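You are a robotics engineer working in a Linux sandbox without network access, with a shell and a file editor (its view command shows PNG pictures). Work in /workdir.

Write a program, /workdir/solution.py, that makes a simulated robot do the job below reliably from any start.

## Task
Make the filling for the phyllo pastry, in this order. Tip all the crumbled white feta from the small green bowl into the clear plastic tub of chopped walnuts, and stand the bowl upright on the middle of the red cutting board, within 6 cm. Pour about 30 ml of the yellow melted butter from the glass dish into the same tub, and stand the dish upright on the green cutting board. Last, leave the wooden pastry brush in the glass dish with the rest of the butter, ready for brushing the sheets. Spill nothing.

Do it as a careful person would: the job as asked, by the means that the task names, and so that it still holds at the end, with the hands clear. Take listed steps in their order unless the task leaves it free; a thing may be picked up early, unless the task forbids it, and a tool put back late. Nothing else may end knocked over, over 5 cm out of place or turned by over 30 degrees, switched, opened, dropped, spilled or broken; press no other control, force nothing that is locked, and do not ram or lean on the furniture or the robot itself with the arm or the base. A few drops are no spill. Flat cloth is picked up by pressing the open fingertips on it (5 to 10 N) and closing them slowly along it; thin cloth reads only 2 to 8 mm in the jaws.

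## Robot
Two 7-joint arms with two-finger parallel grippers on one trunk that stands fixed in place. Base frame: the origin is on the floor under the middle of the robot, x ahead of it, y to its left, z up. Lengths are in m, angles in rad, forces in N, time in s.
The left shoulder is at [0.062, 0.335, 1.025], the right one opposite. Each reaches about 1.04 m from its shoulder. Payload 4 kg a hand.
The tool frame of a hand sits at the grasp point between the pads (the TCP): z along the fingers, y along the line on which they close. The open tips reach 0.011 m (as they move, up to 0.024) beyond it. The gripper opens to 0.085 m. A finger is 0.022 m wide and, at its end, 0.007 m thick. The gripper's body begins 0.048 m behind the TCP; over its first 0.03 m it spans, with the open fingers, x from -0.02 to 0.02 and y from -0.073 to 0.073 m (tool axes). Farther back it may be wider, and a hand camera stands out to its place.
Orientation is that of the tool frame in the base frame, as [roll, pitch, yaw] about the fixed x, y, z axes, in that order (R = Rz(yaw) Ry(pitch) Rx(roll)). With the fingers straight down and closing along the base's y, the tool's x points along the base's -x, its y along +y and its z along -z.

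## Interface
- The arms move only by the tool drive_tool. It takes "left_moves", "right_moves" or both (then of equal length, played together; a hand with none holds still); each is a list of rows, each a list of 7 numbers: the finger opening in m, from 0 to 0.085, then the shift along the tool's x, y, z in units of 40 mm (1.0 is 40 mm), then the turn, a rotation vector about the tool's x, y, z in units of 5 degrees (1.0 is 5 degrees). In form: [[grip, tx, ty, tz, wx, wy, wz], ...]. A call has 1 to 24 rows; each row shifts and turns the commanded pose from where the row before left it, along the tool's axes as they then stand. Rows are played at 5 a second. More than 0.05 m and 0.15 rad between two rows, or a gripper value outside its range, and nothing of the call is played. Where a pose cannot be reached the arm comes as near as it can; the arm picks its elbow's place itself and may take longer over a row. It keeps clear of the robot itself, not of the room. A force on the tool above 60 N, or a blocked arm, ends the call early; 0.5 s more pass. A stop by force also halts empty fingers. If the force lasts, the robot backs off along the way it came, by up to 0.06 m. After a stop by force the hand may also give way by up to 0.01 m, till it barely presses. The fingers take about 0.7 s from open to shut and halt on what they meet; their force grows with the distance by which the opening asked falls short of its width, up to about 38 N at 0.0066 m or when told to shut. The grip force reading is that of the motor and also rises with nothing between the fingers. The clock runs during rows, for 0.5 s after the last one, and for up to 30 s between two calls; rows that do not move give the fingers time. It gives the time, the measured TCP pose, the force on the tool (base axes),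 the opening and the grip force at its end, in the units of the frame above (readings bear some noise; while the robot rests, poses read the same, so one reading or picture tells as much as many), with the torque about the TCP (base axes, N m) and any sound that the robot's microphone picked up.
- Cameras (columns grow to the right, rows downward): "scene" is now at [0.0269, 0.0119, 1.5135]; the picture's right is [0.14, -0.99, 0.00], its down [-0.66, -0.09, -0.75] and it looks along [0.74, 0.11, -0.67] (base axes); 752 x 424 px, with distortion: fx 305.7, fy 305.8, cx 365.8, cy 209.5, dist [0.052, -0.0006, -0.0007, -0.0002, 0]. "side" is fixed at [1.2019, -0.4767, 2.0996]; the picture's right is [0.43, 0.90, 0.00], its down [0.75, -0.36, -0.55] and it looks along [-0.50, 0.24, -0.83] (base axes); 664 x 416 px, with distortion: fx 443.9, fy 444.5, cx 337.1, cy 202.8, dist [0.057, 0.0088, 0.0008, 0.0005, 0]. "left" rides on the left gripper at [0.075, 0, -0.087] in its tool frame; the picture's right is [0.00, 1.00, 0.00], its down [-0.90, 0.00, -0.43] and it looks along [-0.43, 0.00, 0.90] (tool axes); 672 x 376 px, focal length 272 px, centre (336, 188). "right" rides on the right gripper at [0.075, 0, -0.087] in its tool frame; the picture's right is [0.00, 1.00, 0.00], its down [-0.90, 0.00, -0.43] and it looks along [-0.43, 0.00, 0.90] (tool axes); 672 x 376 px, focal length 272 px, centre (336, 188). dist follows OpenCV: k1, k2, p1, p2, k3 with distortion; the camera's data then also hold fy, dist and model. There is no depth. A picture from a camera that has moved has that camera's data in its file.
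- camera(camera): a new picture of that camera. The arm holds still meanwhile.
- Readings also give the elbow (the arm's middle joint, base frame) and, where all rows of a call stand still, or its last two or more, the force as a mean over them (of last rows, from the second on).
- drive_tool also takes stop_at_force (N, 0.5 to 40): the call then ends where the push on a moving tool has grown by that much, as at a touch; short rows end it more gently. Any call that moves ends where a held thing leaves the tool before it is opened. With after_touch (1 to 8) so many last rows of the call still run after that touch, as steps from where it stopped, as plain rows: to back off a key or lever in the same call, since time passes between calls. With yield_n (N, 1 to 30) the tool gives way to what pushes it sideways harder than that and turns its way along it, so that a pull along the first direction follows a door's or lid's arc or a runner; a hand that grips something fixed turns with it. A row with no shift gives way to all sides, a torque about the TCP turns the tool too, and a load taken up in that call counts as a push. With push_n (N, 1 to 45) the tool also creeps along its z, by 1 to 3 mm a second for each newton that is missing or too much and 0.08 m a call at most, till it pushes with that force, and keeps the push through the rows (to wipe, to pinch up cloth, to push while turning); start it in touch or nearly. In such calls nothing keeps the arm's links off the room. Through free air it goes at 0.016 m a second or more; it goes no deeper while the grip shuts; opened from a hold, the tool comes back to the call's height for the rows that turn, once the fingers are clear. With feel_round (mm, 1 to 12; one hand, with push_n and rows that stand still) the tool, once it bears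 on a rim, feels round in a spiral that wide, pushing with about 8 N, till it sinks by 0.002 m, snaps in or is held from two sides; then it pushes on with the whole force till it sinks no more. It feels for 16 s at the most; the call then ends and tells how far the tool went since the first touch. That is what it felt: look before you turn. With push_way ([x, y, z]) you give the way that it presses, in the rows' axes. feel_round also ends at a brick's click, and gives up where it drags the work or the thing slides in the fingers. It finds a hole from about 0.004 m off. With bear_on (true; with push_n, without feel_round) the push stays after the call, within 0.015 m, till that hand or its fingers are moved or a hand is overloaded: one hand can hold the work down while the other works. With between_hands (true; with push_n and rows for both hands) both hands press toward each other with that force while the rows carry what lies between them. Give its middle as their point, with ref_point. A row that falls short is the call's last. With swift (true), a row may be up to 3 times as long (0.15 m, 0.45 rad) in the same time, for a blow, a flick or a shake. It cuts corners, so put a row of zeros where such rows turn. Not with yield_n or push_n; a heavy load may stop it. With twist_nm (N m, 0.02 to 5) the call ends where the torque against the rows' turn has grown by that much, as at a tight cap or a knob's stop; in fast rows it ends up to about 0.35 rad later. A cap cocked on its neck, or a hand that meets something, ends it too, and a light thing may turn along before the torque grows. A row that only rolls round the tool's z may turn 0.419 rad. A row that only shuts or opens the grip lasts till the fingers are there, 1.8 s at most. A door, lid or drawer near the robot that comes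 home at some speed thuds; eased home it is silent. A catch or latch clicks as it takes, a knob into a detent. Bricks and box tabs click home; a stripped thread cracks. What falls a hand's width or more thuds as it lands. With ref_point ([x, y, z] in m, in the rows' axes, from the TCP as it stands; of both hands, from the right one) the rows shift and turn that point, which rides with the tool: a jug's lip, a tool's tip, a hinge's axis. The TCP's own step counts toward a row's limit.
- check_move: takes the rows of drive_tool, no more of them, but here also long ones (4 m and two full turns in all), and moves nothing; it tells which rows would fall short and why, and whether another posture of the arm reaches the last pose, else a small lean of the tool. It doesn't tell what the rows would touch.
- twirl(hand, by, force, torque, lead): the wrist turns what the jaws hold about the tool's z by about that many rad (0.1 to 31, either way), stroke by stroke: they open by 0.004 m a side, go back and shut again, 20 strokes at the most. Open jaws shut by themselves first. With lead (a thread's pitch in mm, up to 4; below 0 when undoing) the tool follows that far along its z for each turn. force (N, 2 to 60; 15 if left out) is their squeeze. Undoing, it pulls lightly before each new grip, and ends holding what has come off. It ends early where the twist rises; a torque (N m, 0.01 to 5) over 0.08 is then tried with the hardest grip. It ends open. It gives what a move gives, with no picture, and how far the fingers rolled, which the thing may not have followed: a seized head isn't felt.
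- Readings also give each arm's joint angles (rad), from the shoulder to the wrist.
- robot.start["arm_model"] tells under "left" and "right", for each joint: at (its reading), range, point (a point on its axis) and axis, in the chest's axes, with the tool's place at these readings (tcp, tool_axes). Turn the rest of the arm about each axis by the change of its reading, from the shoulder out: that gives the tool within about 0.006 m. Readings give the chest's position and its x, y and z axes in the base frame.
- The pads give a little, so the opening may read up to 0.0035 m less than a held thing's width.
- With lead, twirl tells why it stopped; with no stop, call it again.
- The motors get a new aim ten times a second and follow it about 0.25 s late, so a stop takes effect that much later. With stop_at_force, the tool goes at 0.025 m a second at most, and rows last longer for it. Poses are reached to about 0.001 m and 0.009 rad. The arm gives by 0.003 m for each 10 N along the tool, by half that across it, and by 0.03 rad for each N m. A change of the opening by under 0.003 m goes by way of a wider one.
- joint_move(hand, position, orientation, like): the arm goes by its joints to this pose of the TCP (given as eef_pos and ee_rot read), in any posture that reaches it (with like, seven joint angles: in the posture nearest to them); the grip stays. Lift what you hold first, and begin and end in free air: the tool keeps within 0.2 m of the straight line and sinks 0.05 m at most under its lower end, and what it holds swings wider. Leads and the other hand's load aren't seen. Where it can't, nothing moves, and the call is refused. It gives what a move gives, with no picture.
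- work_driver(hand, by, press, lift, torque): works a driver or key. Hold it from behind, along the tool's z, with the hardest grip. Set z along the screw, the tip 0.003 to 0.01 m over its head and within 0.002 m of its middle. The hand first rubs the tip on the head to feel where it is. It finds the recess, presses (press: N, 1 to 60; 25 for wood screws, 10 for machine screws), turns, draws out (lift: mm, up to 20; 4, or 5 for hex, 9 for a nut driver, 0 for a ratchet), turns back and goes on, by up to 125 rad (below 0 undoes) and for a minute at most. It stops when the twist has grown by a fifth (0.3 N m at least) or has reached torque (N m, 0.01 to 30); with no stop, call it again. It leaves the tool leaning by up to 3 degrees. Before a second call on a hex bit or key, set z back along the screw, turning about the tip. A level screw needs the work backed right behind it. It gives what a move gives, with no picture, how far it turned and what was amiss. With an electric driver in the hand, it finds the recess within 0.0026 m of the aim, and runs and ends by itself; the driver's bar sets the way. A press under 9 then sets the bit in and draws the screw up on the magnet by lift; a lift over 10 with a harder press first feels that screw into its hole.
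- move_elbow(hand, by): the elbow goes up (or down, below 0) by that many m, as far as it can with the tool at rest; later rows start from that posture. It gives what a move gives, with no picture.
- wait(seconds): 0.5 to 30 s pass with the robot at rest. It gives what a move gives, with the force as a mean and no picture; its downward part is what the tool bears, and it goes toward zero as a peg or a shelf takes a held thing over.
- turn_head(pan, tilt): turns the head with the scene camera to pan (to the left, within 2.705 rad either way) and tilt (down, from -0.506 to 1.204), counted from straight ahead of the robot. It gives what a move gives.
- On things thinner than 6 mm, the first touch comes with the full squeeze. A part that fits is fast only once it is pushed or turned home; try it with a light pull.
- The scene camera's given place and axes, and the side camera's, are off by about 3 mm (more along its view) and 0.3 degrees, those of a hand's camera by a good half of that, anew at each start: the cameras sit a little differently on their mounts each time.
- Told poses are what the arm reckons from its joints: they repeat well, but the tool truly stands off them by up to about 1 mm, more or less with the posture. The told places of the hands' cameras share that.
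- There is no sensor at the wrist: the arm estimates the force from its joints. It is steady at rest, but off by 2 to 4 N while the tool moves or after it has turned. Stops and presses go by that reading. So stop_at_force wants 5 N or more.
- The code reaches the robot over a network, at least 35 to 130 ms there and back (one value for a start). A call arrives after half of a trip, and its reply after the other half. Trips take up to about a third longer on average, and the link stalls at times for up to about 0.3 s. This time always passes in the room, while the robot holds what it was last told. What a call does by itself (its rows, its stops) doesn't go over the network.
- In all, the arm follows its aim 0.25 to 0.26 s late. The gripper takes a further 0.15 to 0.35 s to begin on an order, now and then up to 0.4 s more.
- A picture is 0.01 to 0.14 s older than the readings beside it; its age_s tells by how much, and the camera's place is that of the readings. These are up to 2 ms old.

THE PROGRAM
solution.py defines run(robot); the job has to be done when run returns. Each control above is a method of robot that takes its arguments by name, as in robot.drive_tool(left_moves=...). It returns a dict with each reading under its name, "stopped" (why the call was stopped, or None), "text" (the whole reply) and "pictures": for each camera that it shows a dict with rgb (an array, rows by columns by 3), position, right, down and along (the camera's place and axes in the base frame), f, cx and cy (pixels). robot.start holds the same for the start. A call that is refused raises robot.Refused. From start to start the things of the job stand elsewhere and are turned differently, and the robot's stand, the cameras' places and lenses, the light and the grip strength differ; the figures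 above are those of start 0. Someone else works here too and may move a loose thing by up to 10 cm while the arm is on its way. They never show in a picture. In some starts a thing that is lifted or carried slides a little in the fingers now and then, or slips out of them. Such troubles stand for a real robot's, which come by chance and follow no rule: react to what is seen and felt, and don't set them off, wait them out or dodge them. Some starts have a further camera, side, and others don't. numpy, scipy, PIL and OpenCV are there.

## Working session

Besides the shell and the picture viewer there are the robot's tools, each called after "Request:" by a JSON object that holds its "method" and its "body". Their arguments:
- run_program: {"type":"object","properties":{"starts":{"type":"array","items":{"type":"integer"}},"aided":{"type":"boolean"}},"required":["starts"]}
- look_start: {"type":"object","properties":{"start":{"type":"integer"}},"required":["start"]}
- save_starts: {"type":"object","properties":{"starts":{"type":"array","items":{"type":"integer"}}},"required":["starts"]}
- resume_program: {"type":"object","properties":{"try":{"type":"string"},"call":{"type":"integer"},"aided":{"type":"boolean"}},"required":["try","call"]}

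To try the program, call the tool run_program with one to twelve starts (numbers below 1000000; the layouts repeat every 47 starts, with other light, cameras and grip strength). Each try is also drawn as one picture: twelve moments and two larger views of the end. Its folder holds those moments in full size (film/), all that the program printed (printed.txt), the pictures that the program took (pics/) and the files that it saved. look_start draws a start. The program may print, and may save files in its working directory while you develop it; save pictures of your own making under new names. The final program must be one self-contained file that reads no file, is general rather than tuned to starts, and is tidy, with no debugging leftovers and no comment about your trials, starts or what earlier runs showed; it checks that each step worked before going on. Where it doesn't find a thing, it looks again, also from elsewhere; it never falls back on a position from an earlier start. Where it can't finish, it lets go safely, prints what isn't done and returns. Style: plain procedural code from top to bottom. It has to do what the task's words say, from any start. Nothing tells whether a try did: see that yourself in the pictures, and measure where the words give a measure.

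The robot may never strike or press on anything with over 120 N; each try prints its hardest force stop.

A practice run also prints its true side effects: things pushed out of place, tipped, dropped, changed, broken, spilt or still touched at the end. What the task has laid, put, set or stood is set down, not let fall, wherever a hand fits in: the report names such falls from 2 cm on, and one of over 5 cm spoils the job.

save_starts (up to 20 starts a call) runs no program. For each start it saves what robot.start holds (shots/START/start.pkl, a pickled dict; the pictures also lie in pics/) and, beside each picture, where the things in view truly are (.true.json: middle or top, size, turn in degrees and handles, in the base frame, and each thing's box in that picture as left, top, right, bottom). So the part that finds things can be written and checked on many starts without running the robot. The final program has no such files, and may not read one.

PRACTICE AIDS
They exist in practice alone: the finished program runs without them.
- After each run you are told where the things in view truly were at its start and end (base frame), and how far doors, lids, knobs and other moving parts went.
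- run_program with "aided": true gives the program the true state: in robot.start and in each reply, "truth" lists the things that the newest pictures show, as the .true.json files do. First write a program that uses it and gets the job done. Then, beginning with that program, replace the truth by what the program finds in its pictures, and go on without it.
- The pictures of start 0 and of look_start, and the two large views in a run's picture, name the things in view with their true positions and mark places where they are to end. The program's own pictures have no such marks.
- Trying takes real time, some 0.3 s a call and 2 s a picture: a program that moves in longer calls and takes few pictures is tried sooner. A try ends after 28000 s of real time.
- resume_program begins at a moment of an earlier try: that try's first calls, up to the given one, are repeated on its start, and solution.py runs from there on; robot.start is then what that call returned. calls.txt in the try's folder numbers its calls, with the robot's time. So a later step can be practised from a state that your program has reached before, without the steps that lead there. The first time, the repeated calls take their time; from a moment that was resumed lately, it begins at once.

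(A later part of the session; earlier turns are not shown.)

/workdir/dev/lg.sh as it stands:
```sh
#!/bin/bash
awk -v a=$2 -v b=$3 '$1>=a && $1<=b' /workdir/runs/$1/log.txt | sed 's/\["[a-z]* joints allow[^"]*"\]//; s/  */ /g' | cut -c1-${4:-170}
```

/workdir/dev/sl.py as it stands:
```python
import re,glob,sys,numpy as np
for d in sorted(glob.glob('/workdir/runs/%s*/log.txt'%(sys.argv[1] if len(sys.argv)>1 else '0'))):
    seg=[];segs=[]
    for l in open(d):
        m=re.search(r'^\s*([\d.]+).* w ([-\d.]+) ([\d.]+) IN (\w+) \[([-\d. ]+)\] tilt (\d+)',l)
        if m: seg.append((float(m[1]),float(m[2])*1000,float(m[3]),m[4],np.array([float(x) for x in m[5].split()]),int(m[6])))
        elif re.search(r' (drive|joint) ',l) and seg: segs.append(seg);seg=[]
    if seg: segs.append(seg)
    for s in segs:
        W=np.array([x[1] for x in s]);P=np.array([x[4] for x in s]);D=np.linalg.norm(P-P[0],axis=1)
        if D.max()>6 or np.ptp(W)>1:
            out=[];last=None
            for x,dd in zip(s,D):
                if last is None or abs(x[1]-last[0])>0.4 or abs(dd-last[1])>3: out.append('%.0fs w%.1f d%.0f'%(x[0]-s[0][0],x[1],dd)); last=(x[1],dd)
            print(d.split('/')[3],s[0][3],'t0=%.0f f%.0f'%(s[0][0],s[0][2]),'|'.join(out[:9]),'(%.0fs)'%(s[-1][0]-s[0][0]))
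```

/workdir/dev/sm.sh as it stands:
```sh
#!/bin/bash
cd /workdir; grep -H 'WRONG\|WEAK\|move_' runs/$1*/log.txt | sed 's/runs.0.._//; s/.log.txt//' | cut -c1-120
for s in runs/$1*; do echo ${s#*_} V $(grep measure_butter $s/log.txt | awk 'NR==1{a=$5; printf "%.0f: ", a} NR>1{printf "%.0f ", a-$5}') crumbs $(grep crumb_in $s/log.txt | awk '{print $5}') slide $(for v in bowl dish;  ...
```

Request:
{"method": "run_program", "body": {"starts": [77,102,142,116,81,57,49,68,70,103,106,110], "aided": true}}

```text
start 77: the program ran to its end; ended at 305 s after 181 calls; force stops 0; side effects: none; picture: runs/028_start77/film.png
truly, at the start (base frame, m): pinch bowl middle [0.475, -0.891, 0.968], turned 105.0 degrees; deli tub middle [0.469, -0.247, 0.982], turned 62.0 degrees; red cutting board top [0.307, -0.575, 0.952], turned 37.0 degrees; butter dish middle [0.79, -0.695, 0.968], turned -141.0 degrees; green cutting board top [0.861, -0.203, 0.956], turned 45.0 degrees; pastry brush middle [0.371, -0.552, 0.957], turned 136.0 degrees; serving spoon middle [0.179, -0.864, 0.95], turned -62.0 degrees; cutting board middle [0.321, -0.561, 0.946], turned 37.0 degrees
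truly, at the end (base frame, m): pinch bowl middle [0.319, -0.561, 0.98], turned 91.0 degrees; deli tub middle [0.469, -0.247, 0.982], turned 62.0 degrees; red cutting board top [0.307, -0.575, 0.952], turned 37.0 degrees; butter dish middle [0.865, -0.192, 0.984], turned -90.0 degrees; green cutting board top [0.861, -0.203, 0.956], turned 45.0 degrees; pastry brush middle [0.926, -0.208, 1.021], turned 165.0 degrees; cutting board middle [0.321, -0.561, 0.946], turned 37.0 degrees; serving spoon middle [0.179, -0.864, 0.95], turned -62.0 degrees; microwave door middle [-0.048, 0.663, 1.149], turned to 0.0 degrees (shut 0.0, open 100.0)
truly, parts that move: microwave door turns from 0 (shut) to 100 (open) degrees: 0 at the start, 0 to 0 on the way, 0 at the end; rear right hob knob turns from 0 (shut) to 240 (open) degrees: 0 at the start, 0 to 0 on the way, 0 at the end; rear left hob knob turns from 0 (shut) to 240 (open) degrees: 0 at the start, 0 to 0 on the way, 0 at the end; front left hob knob turns from 0 (shut) to 240 (open) degrees: 0 at the start, 0 to 0 on the way, 0 at the end; front right hob knob turns from 0 (shut) to 240 (open) degrees: 0 at the start, 0 to 0 on the way, 0 at the end; kitchen scale tare button slides from 0 (shut) to 2 (open) mm: -0 at the start, -0 to -0 on the way, -0 at the end

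start 102: the program ran to its end; ended at 389 s after 230 calls; force stops 0; side effects: none; picture: runs/028_start102/film.png
truly, at the start (base frame, m): pinch bowl middle [0.931, -0.372, 0.968], turned 62.0 degrees; deli tub middle [0.543, 0.114, 0.982], turned -116.0 degrees; red cutting board top [0.674, -0.239, 0.952], turned 82.0 degrees; butter dish middle [0.972, 0.019, 0.968], turned -126.0 degrees; green cutting board top [0.803, 0.415, 0.956], turned 90.0 degrees; pastry brush middle [0.74, -0.246, 0.957], turned -100.0 degrees
truly, at the end (base frame, m): pinch bowl middle [0.674, -0.23, 0.98], turned -109.0 degrees; deli tub middle [0.543, 0.114, 0.982], turned -116.0 degrees; red cutting board top [0.674, -0.239, 0.952], turned 82.0 degrees; butter dish middle [0.804, 0.421, 0.984], turned -67.0 degrees; green cutting board top [0.803, 0.415, 0.956], turned 90.0 degrees; pastry brush middle [0.859, 0.39, 1.021], turned 149.0 degrees
truly, parts that move: cutlery drawer slides from 0 (shut) to 320 (open) mm: 0 at the start, 0 to 0 on the way, 0 at the end; rear right hob knob turns from 0 (shut) to 240 (open) degrees: 0 at the start, 0 to 0 on the way, 0 at the end; rear left hob knob turns from 0 (shut) to 240 (open) degrees: 0 at the start, 0 to 0 on the way, 0 at the end; front left hob knob turns from 0 (shut) to 240 (open) degrees: 0 at the start, 0 to 0 on the way, 0 at the end; front right hob knob turns from 0 (shut) to 240 (open) degrees: 0 at the start, 0 to 0 on the way, 0 at the end; kitchen scale tare button slides from 0 (shut) to 2 (open) mm: -0 at the start, -0 to -0 on the way, -0 at the end

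start 142: the program ran to its end; ended at 302 s after 168 calls; force stops 0; side effects: none; picture: runs/028_start142/film.png
truly, at the start (base frame, m): pinch bowl middle [0.827, 0.472, 0.968], turned -119.0 degrees; deli tub middle [0.325, 0.467, 0.982], turned 71.0 degrees; red cutting board top [0.646, 0.307, 0.952], turned 127.0 degrees; butter dish middle [0.718, 0.658, 0.968], turned -13.0 degrees; green cutting board top [0.274, 0.861, 0.956], turned 135.0 degrees; pastry brush middle [0.69, 0.315, 0.957], turned 63.0 degrees
truly, at the end (base frame, m): pinch bowl middle [0.638, 0.32, 0.98], turned 164.0 degrees; deli tub middle [0.325, 0.467, 0.982], turned 71.0 degrees; red cutting board top [0.646, 0.307, 0.952], turned 127.0 degrees; butter dish middle [0.274, 0.883, 0.984], turned 96.0 degrees; green cutting board top [0.274, 0.861, 0.956], turned 135.0 degrees; pastry brush middle [0.275, 0.946, 1.021], turned -90.0 degrees; rear right hob knob middle [0.387, 0.645, 0.956], turned to 0.0 degrees (shut 0.0, open 240.0); rear left hob knob middle [0.445, 0.706, 0.956], turned to 0.0 degrees (shut 0.0, open 240.0); front left hob knob middle [0.538, 0.798, 0.956], turned to 0.0 degrees (shut 0.0, open 240.0); cutting board middle [0.266, 0.87, 0.95], turned 136.0 degrees; front right hob knob middle [0.596, 0.853, 0.956], turned to 0.0 degrees (shut 0.0, open 240.0)
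truly, parts that move: rear right hob knob turns from 0 (shut) to 240 (open) degrees: 0 at the start, 0 to 0 on the way, 0 at the end; rear left hob knob turns from 0 (shut) to 240 (open) degrees: 0 at the start, 0 to 0 on the way, 0 at the end; front left hob knob turns from 0 (shut) to 240 (open) degrees: 0 at the start, 0 to 0 on the way, 0 at the end; front right hob knob turns from 0 (shut) to 240 (open) degrees: 0 at the start, 0 to 0 on the way, 0 at the end; cutlery drawer slides from 0 (shut) to 320 (open) mm: 0 at the start, 0 to 0 on the way, 0 at the end

start 116: the program ran to its end; ended at 307 s after 175 calls; force stops 0; side effects: none; picture: runs/028_start116/film.png
truly, at the start (base frame, m): pinch bowl middle [0.933, -0.028, 0.968], turned 84.0 degrees; deli tub middle [0.386, 0.345, 0.982], turned 93.0 degrees; red cutting board top [0.524, -0.039, 0.952], turned 82.0 degrees; butter dish middle [0.885, 0.176, 0.968], turned -3.0 degrees; green cutting board top [0.653, 0.615, 0.956], turned 90.0 degrees; pastry brush middle [0.577, -0.005, 0.957], turned -179.0 degrees; serving spoon middle [0.638, -0.334, 0.95], turned -17.0 degrees; cutlery drawer middle [0.514, -0.42, 0.783], slid to 0.0 (shut 0.0, open 0.32); cutting board middle [0.524, -0.019, 0.946], turned 82.0 degrees
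truly, at the end (base frame, m): pinch bowl middle [0.525, -0.02, 0.98], turned 36.0 degrees; deli tub middle [0.386, 0.345, 0.982], turned 93.0 degrees; red cutting board top [0.524, -0.039, 0.952], turned 82.0 degrees; butter dish middle [0.656, 0.624, 0.984], turned -35.0 degrees; green cutting board top [0.653, 0.615, 0.956], turned 90.0 degrees; pastry brush middle [0.688, 0.678, 1.021], turned -120.0 degrees; cutting board middle [0.653, 0.627, 0.95], turned 91.0 degrees
truly, parts that move: cutlery drawer slides from 0 (shut) to 320 (open) mm: 0 at the start, 0 to 0 on the way, 0 at the end; rear right hob knob turns from 0 (shut) to 240 (open) degrees: 0 at the start, 0 to 0 on the way, 0 at the end; rear left hob knob turns from 0 (shut) to 240 (open) degrees: 0 at the start, 0 to 0 on the way, 0 at the end; front left hob knob turns from 0 (shut) to 240 (open) degrees: 0 at the start, 0 to 0 on the way, 0 at the end; front right hob knob turns from 0 (shut) to 240 (open) degrees: 0 at the start, 0 to 0 on the way, 0 at the end; kitchen scale tare button slides from 0 (shut) to 2 (open) mm: -0 at the start, -0 to -0 on the way, -0 at the end

start 81: the program ran to its end; ended at 584 s after 393 calls; force stops 0; side effects: spilled 46 ml or g; something was spilt; picture: runs/028_start81/film.png
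truly, at the start (base frame, m): pinch bowl middle [0.964, -0.336, 0.968], turned 63.0 degrees; deli tub middle [0.499, 0.269, 0.982], turned -114.0 degrees; red cutting board top [0.624, -0.189, 0.952], turned 82.0 degrees; butter dish middle [1.014, 0.033, 0.968], turned 33.0 degrees; green cutting board top [0.753, 0.465, 0.956], turned 90.0 degrees; pastry brush middle [0.648, -0.213, 0.957], turned 75.0 degrees; cutting board middle [0.624, -0.169, 0.946], turned 82.0 degrees; serving spoon middle [0.738, -0.484, 0.95], turned -17.0 degrees
truly, at the end (base frame, m): pinch bowl middle [0.603, -0.26, 0.98], turned -123.0 degrees; deli tub middle [0.499, 0.269, 0.982], turned -114.0 degrees; red cutting board top [0.624, -0.189, 0.952], turned 82.0 degrees; butter dish middle [0.901, 0.106, 0.968], turned 16.0 degrees; green cutting board top [0.753, 0.465, 0.956], turned 90.0 degrees; pastry brush middle [0.504, -0.212, 0.957], turned 83.0 degrees
truly, parts that move: cutlery drawer slides from 0 (shut) to 320 (open) mm: 0 at the start, 0 to 0 on the way, 0 at the end; rear right hob knob turns from 0 (shut) to 240 (open) degrees: 0 at the start, 0 to 0 on the way, 0 at the end; rear left hob knob turns from 0 (shut) to 240 (open) degrees: 0 at the start, 0 to 0 on the way, 0 at the end; front left hob knob turns from 0 (shut) to 240 (open) degrees: 0 at the start, 0 to 0 on the way, 0 at the end; front right hob knob turns from 0 (shut) to 240 (open) degrees: 0 at the start, 0 to 0 on the way, 0 at the end; kitchen scale tare button slides from 0 (shut) to 2 (open) mm: -0 at the start, -0 to -0 on the way, -0 at the end
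304 Setback: the dish slipped out of the fingers
324 Setback: the dish is not where it was
338 Setback: the dish is not where it was
353 Setback: the dish is not where it was
370 Setback: the dish is not where it was
385 Setback: the dish is not where it was
400 Setback: the dish is not where it was
415 Setback: the dish is not where it was
431 Setback: the dish is not where it was
448 Setback: the dish is not where it was
463 Setback: the dish is not where it was
480 Setback: the dish is not where it was
496 Setback: the dish is not where it was
512 Setback: the dish is not where it was
528 Setback: the dish is not where it was
543 Setback: the dish is not where it was
560 Setback: the dish is not where it was
576 Setback: the dish is not where it was
584 Not done: pour the butter into the tub and stand the dish on the green board.
584 Not done: leave the brush in the dish.

start 57: the program ran to its end; ended at 425 s after 232 calls; force stops 0; side effects: none; picture: runs/028_start57/film.png
truly, at the start (base frame, m): pinch bowl middle [0.903, -0.068, 0.968], turned 32.0 degrees; deli tub middle [0.351, 0.382, 0.982], turned 83.0 degrees; red cutting board top [0.474, 0.011, 0.952], turned 82.0 degrees; butter dish middle [0.899, 0.236, 0.968], turned -28.0 degrees; green cutting board top [0.603, 0.665, 0.956], turned 90.0 degrees; pastry brush middle [0.52, 0.065, 0.957], turned 54.0 degrees; serving spoon middle [0.588, -0.284, 0.95], turned -17.0 degrees; cutlery drawer middle [0.464, -0.37, 0.783], slid to 0.0 (shut 0.0, open 0.32); cutting board middle [0.474, 0.031, 0.946], turned 82.0 degrees; rear right hob knob middle [0.529, 0.433, 0.956], turned to 0.0 degrees (shut 0.0, open 240.0)
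truly, at the end (base frame, m): pinch bowl middle [0.476, 0.036, 0.98], turned 82.0 degrees; deli tub middle [0.351, 0.382, 0.982], turned 83.0 degrees; red cutting board top [0.474, 0.011, 0.952], turned 82.0 degrees; butter dish middle [0.603, 0.678, 0.984], turned 82.0 degrees; green cutting board top [0.603, 0.665, 0.956], turned 90.0 degrees; pastry brush middle [0.635, 0.732, 1.02], turned -121.0 degrees; cutting board middle [0.603, 0.677, 0.95], turned 91.0 degrees; rear right hob knob middle [0.529, 0.433, 0.956], turned to 0.0 degrees (shut 0.0, open 240.0); rear left hob knob middle [0.614, 0.434, 0.956], turned to 0.0 degrees (shut 0.0, open 240.0)
truly, parts that move: cutlery drawer slides from 0 (shut) to 320 (open) mm: 0 at the start, 0 to 0 on the way, 0 at the end; rear right hob knob turns from 0 (shut) to 240 (open) degrees: 0 at the start, 0 to 0 on the way, 0 at the end; rear left hob knob turns from 0 (shut) to 240 (open) degrees: 0 at the start, 0 to 0 on the way, 0 at the end; front left hob knob turns from 0 (shut) to 240 (open) degrees: 0 at the start, 0 to 0 on the way, 0 at the end; front right hob knob turns from 0 (shut) to 240 (open) degrees: 0 at the start, 0 to 0 on the way, 0 at the end; kitchen scale tare button slides from 0 (shut) to 2 (open) mm: -0 at the start, -0 to -0 on the way, -0 at the end

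start 49: the program ran to its end; ended at 465 s after 277 calls; force stops 0; side effects: none; picture: runs/028_start49/film.png
truly, at the start (base frame, m): pinch bowl middle [0.919, -0.352, 0.968], turned 38.0 degrees; deli tub middle [0.547, 0.16, 0.982], turned -156.0 degrees; red cutting board top [0.674, -0.239, 0.952], turned 82.0 degrees; butter dish middle [0.965, -0.002, 0.968], turned -46.0 degrees; green cutting board top [0.803, 0.415, 0.956], turned 90.0 degrees; pastry brush middle [0.663, -0.217, 0.957], turned 175.0 degrees
truly, at the end (base frame, m): pinch bowl middle [0.676, -0.222, 0.98], turned -134.0 degrees; deli tub middle [0.547, 0.16, 0.982], turned -156.0 degrees; red cutting board top [0.674, -0.239, 0.952], turned 82.0 degrees; butter dish middle [0.806, 0.421, 0.984], turned 12.0 degrees; green cutting board top [0.803, 0.415, 0.956], turned 90.0 degrees; pastry brush middle [0.86, 0.389, 1.021], turned 149.0 degrees
truly, parts that move: cutlery drawer slides from 0 (shut) to 320 (open) mm: 0 at the start, 0 to 0 on the way, 0 at the end; rear right hob knob turns from 0 (shut) to 240 (open) degrees: 0 at the start, 0 to 0 on the way, 0 at the end; rear left hob knob turns from 0 (shut) to 240 (open) degrees: 0 at the start, 0 to 0 on the way, 0 at the end; front left hob knob turns from 0 (shut) to 240 (open) degrees: 0 at the start, 0 to 0 on the way, 0 at the end; front right hob knob turns from 0 (shut) to 240 (open) degrees: 0 at the start, 0 to 0 on the way, 0 at the end; kitchen scale tare button slides from 0 (shut) to 2 (open) mm: -0 at the start, -0 to -0 on the way, -0 at the end
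33 Setback: the brush slipped out of the fingers

start 68: the program ran to its end; ended at 274 s after 168 calls; force stops 0; side effects: none; picture: runs/028_start68/film.png
truly, at the start (base frame, m): pinch bowl middle [0.946, -0.366, 0.968], turned -163.0 degrees; deli tub middle [0.472, 0.084, 0.982], turned -4.0 degrees; red cutting board top [0.574, -0.289, 0.952], turned 82.0 degrees; butter dish middle [0.886, -0.084, 0.968], turned -6.0 degrees; green cutting board top [0.703, 0.365, 0.956], turned 90.0 degrees; pastry brush middle [0.526, -0.21, 0.957], turned -135.0 degrees; rear right hob knob middle [0.629, 0.133, 0.956], turned to 0.0 degrees (shut 0.0, open 240.0); cutting board middle [0.703, 0.377, 0.95], turned 91.0 degrees; rear left hob knob middle [0.714, 0.134, 0.956], turned to 0.0 degrees (shut 0.0, open 240.0)
truly, at the end (base frame, m): pinch bowl middle [0.572, -0.272, 0.98], turned 150.0 degrees; deli tub middle [0.472, 0.084, 0.982], turned -4.0 degrees; red cutting board top [0.574, -0.289, 0.952], turned 82.0 degrees; butter dish middle [0.703, 0.373, 0.984], turned -26.0 degrees; green cutting board top [0.703, 0.365, 0.956], turned 90.0 degrees; pastry brush middle [0.748, 0.418, 1.021], turned -134.0 degrees; plastic wrapper middle [0.612, 0.746, 0.951], its own corners [[0.718, 0.691, 0.945], [0.742, 0.801, 0.944], [0.502, 0.811, 0.94], [0.489, 0.676, 0.94]], 70% lying open; serving spoon middle [0.688, -0.584, 0.95], turned -17.0 degrees
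truly, parts that move: rear right hob knob turns from 0 (shut) to 240 (open) degrees: 0 at the start, 0 to 0 on the way, 0 at the end; rear left hob knob turns from 0 (shut) to 240 (open) degrees: 0 at the start, 0 to 0 on the way, 0 at the end; cutlery drawer slides from 0 (shut) to 320 (open) mm: 0 at the start, 0 to 0 on the way, 0 at the end; front left hob knob turns from 0 (shut) to 240 (open) degrees: 0 at the start, 0 to 0 on the way, 0 at the end; front right hob knob turns from 0 (shut) to 240 (open) degrees: 0 at the start, 0 to 0 on the way, 0 at the end; kitchen scale tare button slides from 0 (shut) to 2 (open) mm: -0 at the start, -0 to -0 on the way, -0 at the end

start 70: the program ran to its end; ended at 426 s after 262 calls; force stops 0; side effects: spilled 31 ml or g; something was spilt; picture: runs/028_start70/film.png
truly, at the start (base frame, m): pinch bowl middle [0.954, -0.32, 0.968], turned -89.0 degrees; deli tub middle [0.447, 0.183, 0.982], turned 115.0 degrees; red cutting board top [0.574, -0.289, 0.952], turned 82.0 degrees; butter dish middle [0.969, -0.074, 0.968], turned 11.0 degrees; green cutting board top [0.703, 0.365, 0.956], turned 90.0 degrees; pastry brush middle [0.564, -0.227, 0.957], turned 164.0 degrees; rear right hob knob middle [0.629, 0.133, 0.956], turned to 0.0 degrees (shut 0.0, open 240.0)
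truly, at the end (base frame, m): pinch bowl middle [0.571, -0.273, 0.98], turned -129.0 degrees; deli tub middle [0.447, 0.183, 0.982], turned 115.0 degrees; red cutting board top [0.574, -0.289, 0.952], turned 82.0 degrees; butter dish middle [0.699, 0.375, 0.984], turned 90.0 degrees; green cutting board top [0.703, 0.365, 0.956], turned 90.0 degrees; pastry brush middle [0.742, 0.42, 1.021], turned -135.0 degrees; plastic wrapper middle [0.612, 0.745, 0.951], its own corners [[0.718, 0.691, 0.945], [0.743, 0.801, 0.944], [0.502, 0.811, 0.94], [0.49, 0.676, 0.94]], 70% lying open; serving spoon middle [0.688, -0.584, 0.95], turned -17.0 degrees
truly, parts that move: rear right hob knob turns from 0 (shut) to 240 (open) degrees: 0 at the start, 0 to 0 on the way, 0 at the end; cutlery drawer slides from 0 (shut) to 320 (open) mm: 0 at the start, 0 to 0 on the way, 0 at the end; rear left hob knob turns from 0 (shut) to 240 (open) degrees: 0 at the start, 0 to 0 on the way, -0 at the end; front left hob knob turns from 0 (shut) to 240 (open) degrees: 0 at the start, 0 to 0 on the way, 0 at the end; front right hob knob turns from 0 (shut) to 240 (open) degrees: 0 at the start, 0 to 0 on the way, 0 at the end
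259 Setback: the dish slipped out of the fingers

start 103: the program ran to its end; ended at 298 s after 175 calls; force stops 0; side effects: none; picture: runs/028_start103/film.png
truly, at the start (base frame, m): pinch bowl middle [0.867, -0.337, 0.968], turned 51.0 degrees; deli tub middle [0.552, 0.054, 0.982], turned 90.0 degrees; red cutting board top [0.574, -0.239, 0.952], turned 82.0 degrees; butter dish middle [0.957, 0.04, 0.968], turned -164.0 degrees; green cutting board top [0.703, 0.415, 0.956], turned 90.0 degrees; pastry brush middle [0.541, -0.275, 0.957], turned -48.0 degrees; rear right hob knob middle [0.629, 0.183, 0.956], turned to 0.0 degrees (shut 0.0, open 240.0)
truly, at the end (base frame, m): pinch bowl middle [0.575, -0.217, 0.98], turned 8.0 degrees; deli tub middle [0.552, 0.054, 0.982], turned 90.0 degrees; red cutting board top [0.574, -0.239, 0.952], turned 82.0 degrees; butter dish middle [0.7, 0.425, 0.984], turned -165.0 degrees; green cutting board top [0.703, 0.415, 0.956], turned 90.0 degrees; pastry brush middle [0.744, 0.47, 1.021], turned -135.0 degrees; plastic wrapper middle [0.612, 0.795, 0.951], its own corners [[0.718, 0.741, 0.945], [0.743, 0.851, 0.944], [0.502, 0.861, 0.94], [0.49, 0.726, 0.94]], 70% lying open; serving spoon middle [0.688, -0.534, 0.95], turned -17.0 degrees
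truly, parts that move: rear right hob knob turns from 0 (shut) to 240 (open) degrees: 0 at the start, 0 to 0 on the way, 0 at the end; cutlery drawer slides from 0 (shut) to 320 (open) mm: 0 at the start, 0 to 0 on the way, 0 at the end; rear left hob knob turns from 0 (shut) to 240 (open) degrees: 0 at the start, 0 to 0 on the way, 0 at the end; front left hob knob turns from 0 (shut) to 240 (open) degrees: 0 at the start, 0 to 0 on the way, 0 at the end; kitchen scale tare button slides from 0 (shut) to 2 (open) mm: -0 at the start, -0 to -0 on the way, -0 at the end; front right hob knob turns from 0 (shut) to 240 (open) degrees: 0 at the start, 0 to 0 on the way, 0 at the end

start 106: the program ran to its end; ended at 297 s after 177 calls; force stops 0; side effects: none; picture: runs/028_start106/film.png
truly, at the start (base frame, m): pinch bowl middle [0.872, -0.221, 0.968], turned -100.0 degrees; deli tub middle [0.552, 0.104, 0.982], turned 90.0 degrees; red cutting board top [0.574, -0.189, 0.952], turned 82.0 degrees; butter dish middle [0.863, -0.068, 0.968], turned -27.0 degrees; green cutting board top [0.703, 0.465, 0.956], turned 90.0 degrees; pastry brush middle [0.593, -0.099, 0.957], turned -20.0 degrees; rear right hob knob middle [0.629, 0.233, 0.956], turned to 0.0 degrees (shut 0.0, open 240.0)
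truly, at the end (base frame, m): pinch bowl middle [0.578, -0.164, 0.98], turned 6.0 degrees; deli tub middle [0.552, 0.104, 0.982], turned 90.0 degrees; red cutting board top [0.574, -0.189, 0.952], turned 82.0 degrees; butter dish middle [0.704, 0.482, 0.984], turned -41.0 degrees; green cutting board top [0.703, 0.465, 0.956], turned 90.0 degrees; pastry brush middle [0.748, 0.527, 1.021], turned -135.0 degrees; plastic wrapper middle [0.612, 0.845, 0.951], its own corners [[0.718, 0.791, 0.945], [0.743, 0.901, 0.944], [0.502, 0.911, 0.94], [0.49, 0.776, 0.94]], 70% lying open
truly, parts that move: rear right hob knob turns from 0 (shut) to 240 (open) degrees: 0 at the start, 0 to 0 on the way, 0 at the end; cutlery drawer slides from 0 (shut) to 320 (open) mm: 0 at the start, 0 to 0 on the way, 0 at the end; rear left hob knob turns from 0 (shut) to 240 (open) degrees: 0 at the start, 0 to 0 on the way, 0 at the end; front left hob knob turns from 0 (shut) to 240 (open) degrees: 0 at the start, 0 to 0 on the way, 0 at the end; kitchen scale tare button slides from 0 (shut) to 2 (open) mm: -0 at the start, -0 to -0 on the way, -0 at the end; front right hob knob turns from 0 (shut) to 240 (open) degrees: 0 at the start, 0 to 0 on the way, 0 at the end

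start 110: the program ran to its end; ended at 396 s after 225 calls; force stops 0; side effects: none; picture: runs/028_start110/film.png
truly, at the start (base frame, m): pinch bowl middle [0.956, -0.206, 0.968], turned -75.0 degrees; deli tub middle [0.451, 0.257, 0.982], turned -33.0 degrees; red cutting board top [0.574, -0.089, 0.952], turned 82.0 degrees; butter dish middle [0.971, 0.082, 0.968], turned -73.0 degrees; green cutting board top [0.703, 0.565, 0.956], turned 90.0 degrees; pastry brush middle [0.507, -0.057, 0.957], turned 68.0 degrees; serving spoon middle [0.688, -0.384, 0.95], turned -17.0 degrees; cutting board middle [0.574, -0.069, 0.946], turned 82.0 degrees; cutlery drawer middle [0.564, -0.47, 0.783], slid to 0.0 (shut 0.0, open 0.32)
truly, at the end (base frame, m): pinch bowl middle [0.57, -0.071, 0.98], turned -97.0 degrees; deli tub middle [0.451, 0.257, 0.982], turned -33.0 degrees; red cutting board top [0.575, -0.089, 0.952], turned 82.0 degrees; butter dish middle [0.696, 0.572, 0.984], turned 1.0 degrees; green cutting board top [0.703, 0.565, 0.956], turned 90.0 degrees; pastry brush middle [0.741, 0.616, 1.021], turned -135.0 degrees
truly, parts that move: cutlery drawer slides from 0 (shut) to 320 (open) mm: 0 at the start, 0 to 0 on the way, 0 at the end; rear right hob knob turns from 0 (shut) to 240 (open) degrees: 0 at the start, 0 to 0 on the way, 0 at the end; rear left hob knob turns from 0 (shut) to 240 (open) degrees: 0 at the start, 0 to 0 on the way, 0 at the end; front left hob knob turns from 0 (shut) to 240 (open) degrees: 0 at the start, 0 to 0 on the way, 0 at the end; kitchen scale tare button slides from 0 (shut) to 2 (open) mm: -0 at the start, -0 to -0 on the way, -0 at the end; front right hob knob turns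 from 0 (shut) to 240 (open) degrees: 0 at the start, 0 to 0 on the way, 0 at the end
```

```bash
cd /workdir/dev && ./sm.sh 028 | grep '^start[0-9]* V'; for a in "81 283 326" "70 240 262"; do set -- $a; echo == $1; ./lg.sh 028_start$1 $2 $3 170; done; python3 sl.py 028 | grep bowl | cut -c1-150
```

```text
start102 V 120: 18 30 crumbs False True False False slide 7 5 checks 0 max F 12
start103 V 115: 14 34 crumbs False False slide 0 2 checks 0 max F 10
start106 V 121: 19 26 32 crumbs False False slide 4 5 checks 0 max F 12
start110 V 117: 15 32 crumbs True False False slide 3 4 checks 0 max F 6
start116 V 122: 17 28 crumbs False False slide 2 2 checks 0 max F 7
start142 V 119: 17 28 crumbs False False slide 8 6 checks 0 max F 6
start49 V 121: 18 30 crumbs True False False slide 13 7 checks 0 max F 7
start57 V 119: 16 29 crumbs True False False slide 13 5 checks 0 max F 8
start68 V 123: 15 28 crumbs False False slide 7 4 checks 0 max F 14
start70 V 90: 18 32 crumbs True False False slide -0 4 checks 0 max F 9
start77 V 121: 19 24 37 crumbs False False slide -0 9 checks 0 max F 12
start81 V crumbs True slide 1 21 checks 0 max F 9
== 81
 283.1 SEE 31 recognise dish True [0.944 0.028 0.994] err 2.6
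 283.1 drive l [0.8673, 0.0538, 1.0993] [ 0.6 0.8 0.6 0.8 -0.7 0.7 0.4] el 1.30 F 2 w 0.0276 0.0 
 286.2 SEE 32 recognise dish True [0.945 0.028 0.994] err 2.3
 286.2 move_ l [0.8675, 0.0543, 1.0993] [ 0.5 0.8 0.5 0.8 -0.6 0.7 0.3] el 1.31 F 2 w 0.0276 0.1 ['left hand out of reach, approached as far as the arm can']
 288.1 drive l [0.9107, 0.0953, 1.0416] [ 0.5 1. 0.7 0.5 -0.6 0.9 -0.3] el 1.23 F 3 w 0.0264 0.2 
 291.2 move_ l [0.9107, 0.0945, 1.043] [ 0.3 1. 0.1 0.5 0.1 0.9 -0.6] el 1.25 F 2 w 0.0264 0.1 ['left hand out of reach, approached as far as the arm can']
 293.5 SEE 33 recognise dish True [0.946 0.029 0.994] err 1.2
 293.5 drive l [0.9358, 0.0843, 0.9878] [ 0.3 1.1 0.1 0.4 0.1 0.8 -0.6] el 1.20 F 3 w 0.0264 0.1 
 296.9 drive l [0.936, 0.084, 0.989] [ 0.3 1.1 0.1 0.4 0.1 0.8 -0.6] el 1.20 F 2 w 0.0093 21.5 
 298.3 drive l [0.9262, 0.0871, 1.0114] [ 0.3 1.1 0.1 0.4 0.1 0.8 -0.6] el 1.22 F 4 w 0.0057 21.5 IN dish [-34. 51. 48.] tilt 0 
 300.3 SEE 34 check_hold dish s 0.55 slide 21 V 119.6 tilt 0.3 true 0 err [-0.2 -0.6 -2.4]
 300.3 drive l [0.8901, 0.0984, 1.092] [ 0.3 0.9 0.1 0.5 0.1 0.9 -0.6] el 1.28 F 1 w 0.0 17.6 IN dish [-71. -38. 95.] tilt 0 stopped in row 12 (left hand): the held thing
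 304.0 PRINT Setback: the dish slipped out of the fingers
 304.0 drive l [0.89, 0.0984, 1.0922] [ 0.3 0.9 0.1 0.5 0.1 0.9 -0.6] el 1.28 F 1 w 0.018 0.0 
 305.2 drive l [0.6759, 0.204, 1.1187] [ 0.2 0.3 -0. 1.5 0.1 0.6 -0.3] el 1.43 F 3 w 0.018 0.0 
 307.9 drive l [0.449, 0.2747, 1.1461] [ 0.1 -0.2 -0. 1.9 -0. 0.8 0. ] el 1.43 F 1 w 0.018 0.1 
 310.4 SEE 35 recognise tub True [0.499 0.268 1.023] err 0.6
 310.4 drive l [0.6691, 0.1827, 1.1197] [ 0.2 0.3 -0. 1.6 0. 0.6 -0. ] el 1.43 F 1 w 0.018 0.2 
 313.2 drive l [0.8695, 0.0559, 1.0985] [ 0.3 0.8 -0. 0.8 0.1 0.7 -0. ] el 1.31 F 1 w 0.018 0.1 
 315.4 SEE 36 recognise dish False 
 315.4 drive l [0.802, -0.0271, 1.1086] [ 1.1 1.1 1.1 0.8 0.2 0.9 -1.2] el 1.21 F 2 w 0.018 0.0 
 318.4 SEE 37 recognise dish True [0.901 0.105 0.994] err 1.2
 318.4 move_ l [0.8022, -0.0261, 1.1082] [ 0.9 1. 0.4 0.8 0.9 1. -1.5] el 1.25 F 4 w 0.018 0.1 ['left hand out of reach, approached as far as the arm can']
 321.4 drive l [0.8436, 0.1527, 1.0412] [ 0.4 0.8 0.1 0.9 0.5 0.8 -1.2] el 1.31 F 1 w 0.0261 0.1 
 323.8 SEE 38 recognise dish False WRONG
 323.8 PRINT Setback: the dish is not where it was
 323.8 drive l [0.6663, 0.2332, 1.1087] [ 0.2 0.3 -0.1 1.6 0.4 0.6 -0.8] el 1.43 F 2 w 0.0261 0.1 
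== 70
 241.5 drive r [0.85, -0.2474, 1.0995] [ 0. 0.7 -0.1 1. -0.2 0.7 0.6] el 1.35 F 1 w 0.0265 0.1 
 243.7 drive r [0.898, -0.0463, 1.0391] [ 0.2 1. -0.2 0.6 -0.1 0.7 0.7] el 1.26 F 1 w 0.0265 0.0 
 245.8 SEE 28 recognise dish True [ 0.965 -0.074 0.994] err 3.8
 245.8 drive r [0.9229, -0.037, 0.989] [ 0.2 1.1 -0.2 0.5 -0.1 0.7 0.7] el 1.21 F 2 w 0.0265 0.1 
 248.2 drive r [0.9232, -0.0366, 0.9904] [ 0.2 1.1 -0.2 0.5 -0.1 0.7 0.7] el 1.22 F 2 w 0.0092 21.1 
 249.7 drive r [0.9139, -0.0399, 1.0079] [ 0.2 1.1 -0.2 0.5 -0.1 0.7 0.7] el 1.23 F 4 w 0.0085 20.7 IN dish [-24. 46. 31.] tilt 4 
 251.6 SEE 29 check_hold dish s 0.42 slide -2 V 102.0 tilt 4.2 true 4 err [-3. -1. 1.6]
 251.6 drive r [0.8741, -0.0512, 1.0962] [ 0.2 0.9 -0.2 0.6 -0.1 0.8 0.7] el 1.29 F 5 w 0.0085 20.5 IN dish [-25. 46. 31.] tilt 4 
 255.6 drive r [0.6727, 0.0701, 1.1071] [0.7 0.5 0.1 1.3 0.1 0.5 0.2] el 1.39 F 1 w 0.0 15.6 IN dish [-106. 23. 105.] tilt 4 stopped in row 13 (right hand): the held thin
 258.9 PRINT Setback: the dish slipped out of the fingers
 258.9 drive r [0.6732, 0.0689, 1.1076] [0.7 0.5 0.1 1.3 0.1 0.5 0.2] el 1.39 F 1 w 0.0179 0.2 
 260.2 drive r [0.707, -0.1499, 1.1338] [0.4 0.4 0.2 1.4 0. 0.6 0.2] el 1.42 F 1 w 0.0179 0.1 
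028_start102 bowl t0=76 f26 0s w8.4 d0|12s w8.0 d2|49s w7.2 d8|59s w25.6 d9 (59s)
028_start102 bowl t0=176 f26 0s w8.8 d0|33s w8.8 d3|56s w26.8 d2 (56s)
028_start103 bowl t0=85 f24 0s w8.6 d0|53s w26.5 d2 (53s)
028_start106 bowl t0=73 f44 0s w8.4 d0|57s w26.4 d2 (57s)
028_start110 bowl t0=76 f23 0s w8.8 d0|58s w26.8 d2 (58s)
028_start110 bowl t0=172 f23 0s w8.8 d0|53s w26.8 d1 (53s)
028_start116 bowl t0=92 f27 0s w8.5 d0|47s w7.9 d5|59s w25.9 d6 (59s)
028_start142 bowl t0=76 f28 0s w8.4 d0|48s w7.6 d5|50s w7.2 d9|59s w25.2 d9 (59s)
028_start49 bowl t0=74 f25 0s w8.4 d0|16s w8.4 d3|28s w8.0 d6|42s w7.6 d5|62s w26.0 d7 (62s)
028_start49 bowl t0=159 f25 0s w8.4 d0|5s w8.0 d5|7s w7.1 d11|10s w7.1 d14|17s w6.3 d19|39s w5.3 d21|44s w4.8 d26|57s w22.9 d24 (57s)
028_start49 bowl t0=372 f25 0s w8.0 d0|7s w7.6 d1|12s w25.2 d1 (12s)
028_start57 bowl t0=78 f26 0s w8.0 d0|71s w25.9 d2 (71s)
028_start57 bowl t0=184 f27 0s w8.0 d0|5s w7.2 d4|23s w6.7 d8|52s w6.1 d13|62s w24.0 d13 (62s)
028_start68 bowl t0=68 f30 0s w8.4 d0|12s w7.7 d1|14s w7.1 d4|55s w25.1 d5 (55s)
028_start70 bowl t0=65 f21 0s w8.5 d0|5s w8.0 d3|54s w26.5 d5 (54s)
028_start70 bowl t0=143 f21 0s w8.0 d0|53s w26.5 d3 (53s)
028_start77 bowl t0=70 f35 0s w8.4 d0|52s w26.5 d2 (52s)
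028_start81 bowl t0=78 f22 0s w8.7 d0|6s w8.1 d3|13s w7.5 d4|63s w25.5 d7 (63s)
028_start81 bowl t0=165 f21 0s w8.7 d0|31s w8.7 d3|47s w8.1 d3|58s w26.4 d5 (58s)
```

```bash
cd /workdir/dev && grep -a 'dish\|measure' ../runs/028_start77/log.txt | sed 's/  */ /g; s/\[[^]]*\] \[[^]]*\] el [0-9.]*//' | awk '$1>150 && $1<250' | cut -c1-130; grep -a 'SEE' ../runs/028_start49/log.txt | awk '$1>340 && $1<400' | cut -c1-130
```

```text
 152.9 SEE 20 recognise dish True [ 0.792 -0.693 0.994] err 2.9
 156.6 drive r  F 6 w 0.008 34.6 IN dish [-21. 47. 31.] tilt 2 
 158.5 SEE 21 check_hold dish s 0.53 slide 2 V 105.2 tilt 2.8 true 2 err [ 1.5 0.9 -2.7]
 158.5 drive r  F 7 w 0.008 35.4 IN dish [-20. 47. 31.] tilt 2 
 162.3 drive r  F 4 w 0.008 34.9 IN dish [-20. 46. 32.] tilt 1 
 166.2 drive r  F 6 w 0.008 35.0 IN dish [-21. 47. 31.] tilt 1 
 169.9 SEE 22 check_hold dish s 0.54 slide 8 V 110.5 tilt 2.3 true 1 err [ 2.5 -2.4 -4.8]
 169.9 drive r  F 5 w 0.008 34.7 IN dish [-20. 47. 31.] tilt 2 
 175.1 SEE 23 check_hold dish s 0.52 slide 6 V 121.0 tilt 0.9 true 2 err [ 1.9 -0.7 -4.3]
 176.7 SEE 24 check_hold dish s 0.51 slide 6 V 121.6 tilt 0.9 true 2 err [ 1.9 -0.7 -4.2]
 176.7 SEE 24 measure_butter 121.3
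 176.7 drive r  F 7 w 0.008 35.4 IN dish [-20. 47. 31.] tilt 22 
 180.4 drive r  F 7 w 0.008 34.6 IN dish [-21. 48. 31.] tilt 34 
 187.1 drive r  F 5 w 0.008 34.8 IN dish [-20. 47. 32.] tilt 1 
 192.2 SEE 25 check_hold dish s 0.49 slide 6 V 102.4 tilt 0.5 true 1 err [ 1.5 -0.2 -3.7]
 193.8 SEE 26 check_hold dish s 0.49 slide 6 V 102.8 tilt 0.5 true 1 err [ 1.5 -0.1 -3.7]
 193.8 SEE 26 measure_butter 102.6
 193.8 drive r  F 6 w 0.0076 34.8 IN dish [-19. 47. 34.] tilt 22 
 197.6 drive r  F 7 w 0.0076 34.9 IN dish [-19. 47. 34.] tilt 34 
 204.4 drive r  F 4 w 0.0067 34.4 IN dish [-18. 46. 36.] tilt 6 
 209.7 SEE 27 check_hold dish s 0.48 slide 9 V 97.4 tilt 5.4 true 6 err [ 1.5 -0.7 -3.8]
 211.3 SEE 28 check_hold dish s 0.50 slide 9 V 97.6 tilt 5.4 true 6 err [ 1.5 -0.7 -4.7]
 211.3 SEE 28 measure_butter 97.5
 211.3 drive r  F 7 w 0.0067 34.9 IN dish [-18. 47. 36.] tilt 22 
 215.4 drive r  F 6 w 0.0067 34.8 IN dish [-18. 47. 37.] tilt 36 
 222.4 drive r  F 4 w 0.0067 34.6 IN dish [-18. 47. 36.] tilt 1 
 227.8 SEE 29 check_hold dish s 0.49 slide 8 V 84.8 tilt 0.6 true 1 err [ 1.2 -0.4 -3.1]
 229.5 SEE 30 check_hold dish s 0.49 slide 8 V 84.5 tilt 0.6 true 1 err [ 1.3 -0.5 -3.3]
 229.5 SEE 30 measure_butter 84.6
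 229.5 drive r  F 5 w 0.0067 34.8 IN dish [-18. 47. 36.] tilt 1 
 233.1 drive r  F 6 w 0.0067 35.0 IN dish [-17. 47. 36.] tilt 1 
 236.1 SEE 31 check_hold dish s 0.39 slide 8 V 61.8 tilt 0.2 true 1 err [ 1.4 0.1 -4.2]
 236.1 drive r  F 5 w 0.0067 35.2 IN dish [-18. 47. 36.] tilt 1 
 238.9 drive r  F 1 w 0.0067 34.5 IN dish [-18. 47. 37.] tilt 1 stopped in row 13 (right hand): the force on the tool changed by a
 242.2 drive r  F 1 w 0.0252 0.1 IN dish [-17. 47. 36.] tilt 0 
 245.4 SEE 32 recognise dish True [ 0.865 -0.19 1.01 ] err 1.6
 347.9 SEE 42 recognise brush True [ 0.695 -0.082  0.957] err 1.2
 351.7 SEE 43 recognise bowl True [ 0.619 -0.283  1.008] err 0.7
 368.7 SEE 44 recognise bowl True [ 0.617 -0.284  1.008] err 1.2
 374.4 SEE 45 check_hold bowl s 0.71 slide -5 V 0.0 tilt 4.1 true 1 err [-0.5  1.9  3.1]
 379.4 SEE 46 check_hold bowl s 0.69 slide -1 V 0.0 tilt 2.8 true 5 err [ 0.  -0.5  0.6]
 379.4 SEE 46 recognise brush True [ 0.696 -0.082  0.957] err 2.4
 388.0 SEE 47 recognise bowl True [ 0.675 -0.223  1.008] err 1.1
 392.3 SEE 48 recognise bowl True [ 0.677 -0.223  1.008] err 1.4
 392.3 SEE 48 crumb_in False
```

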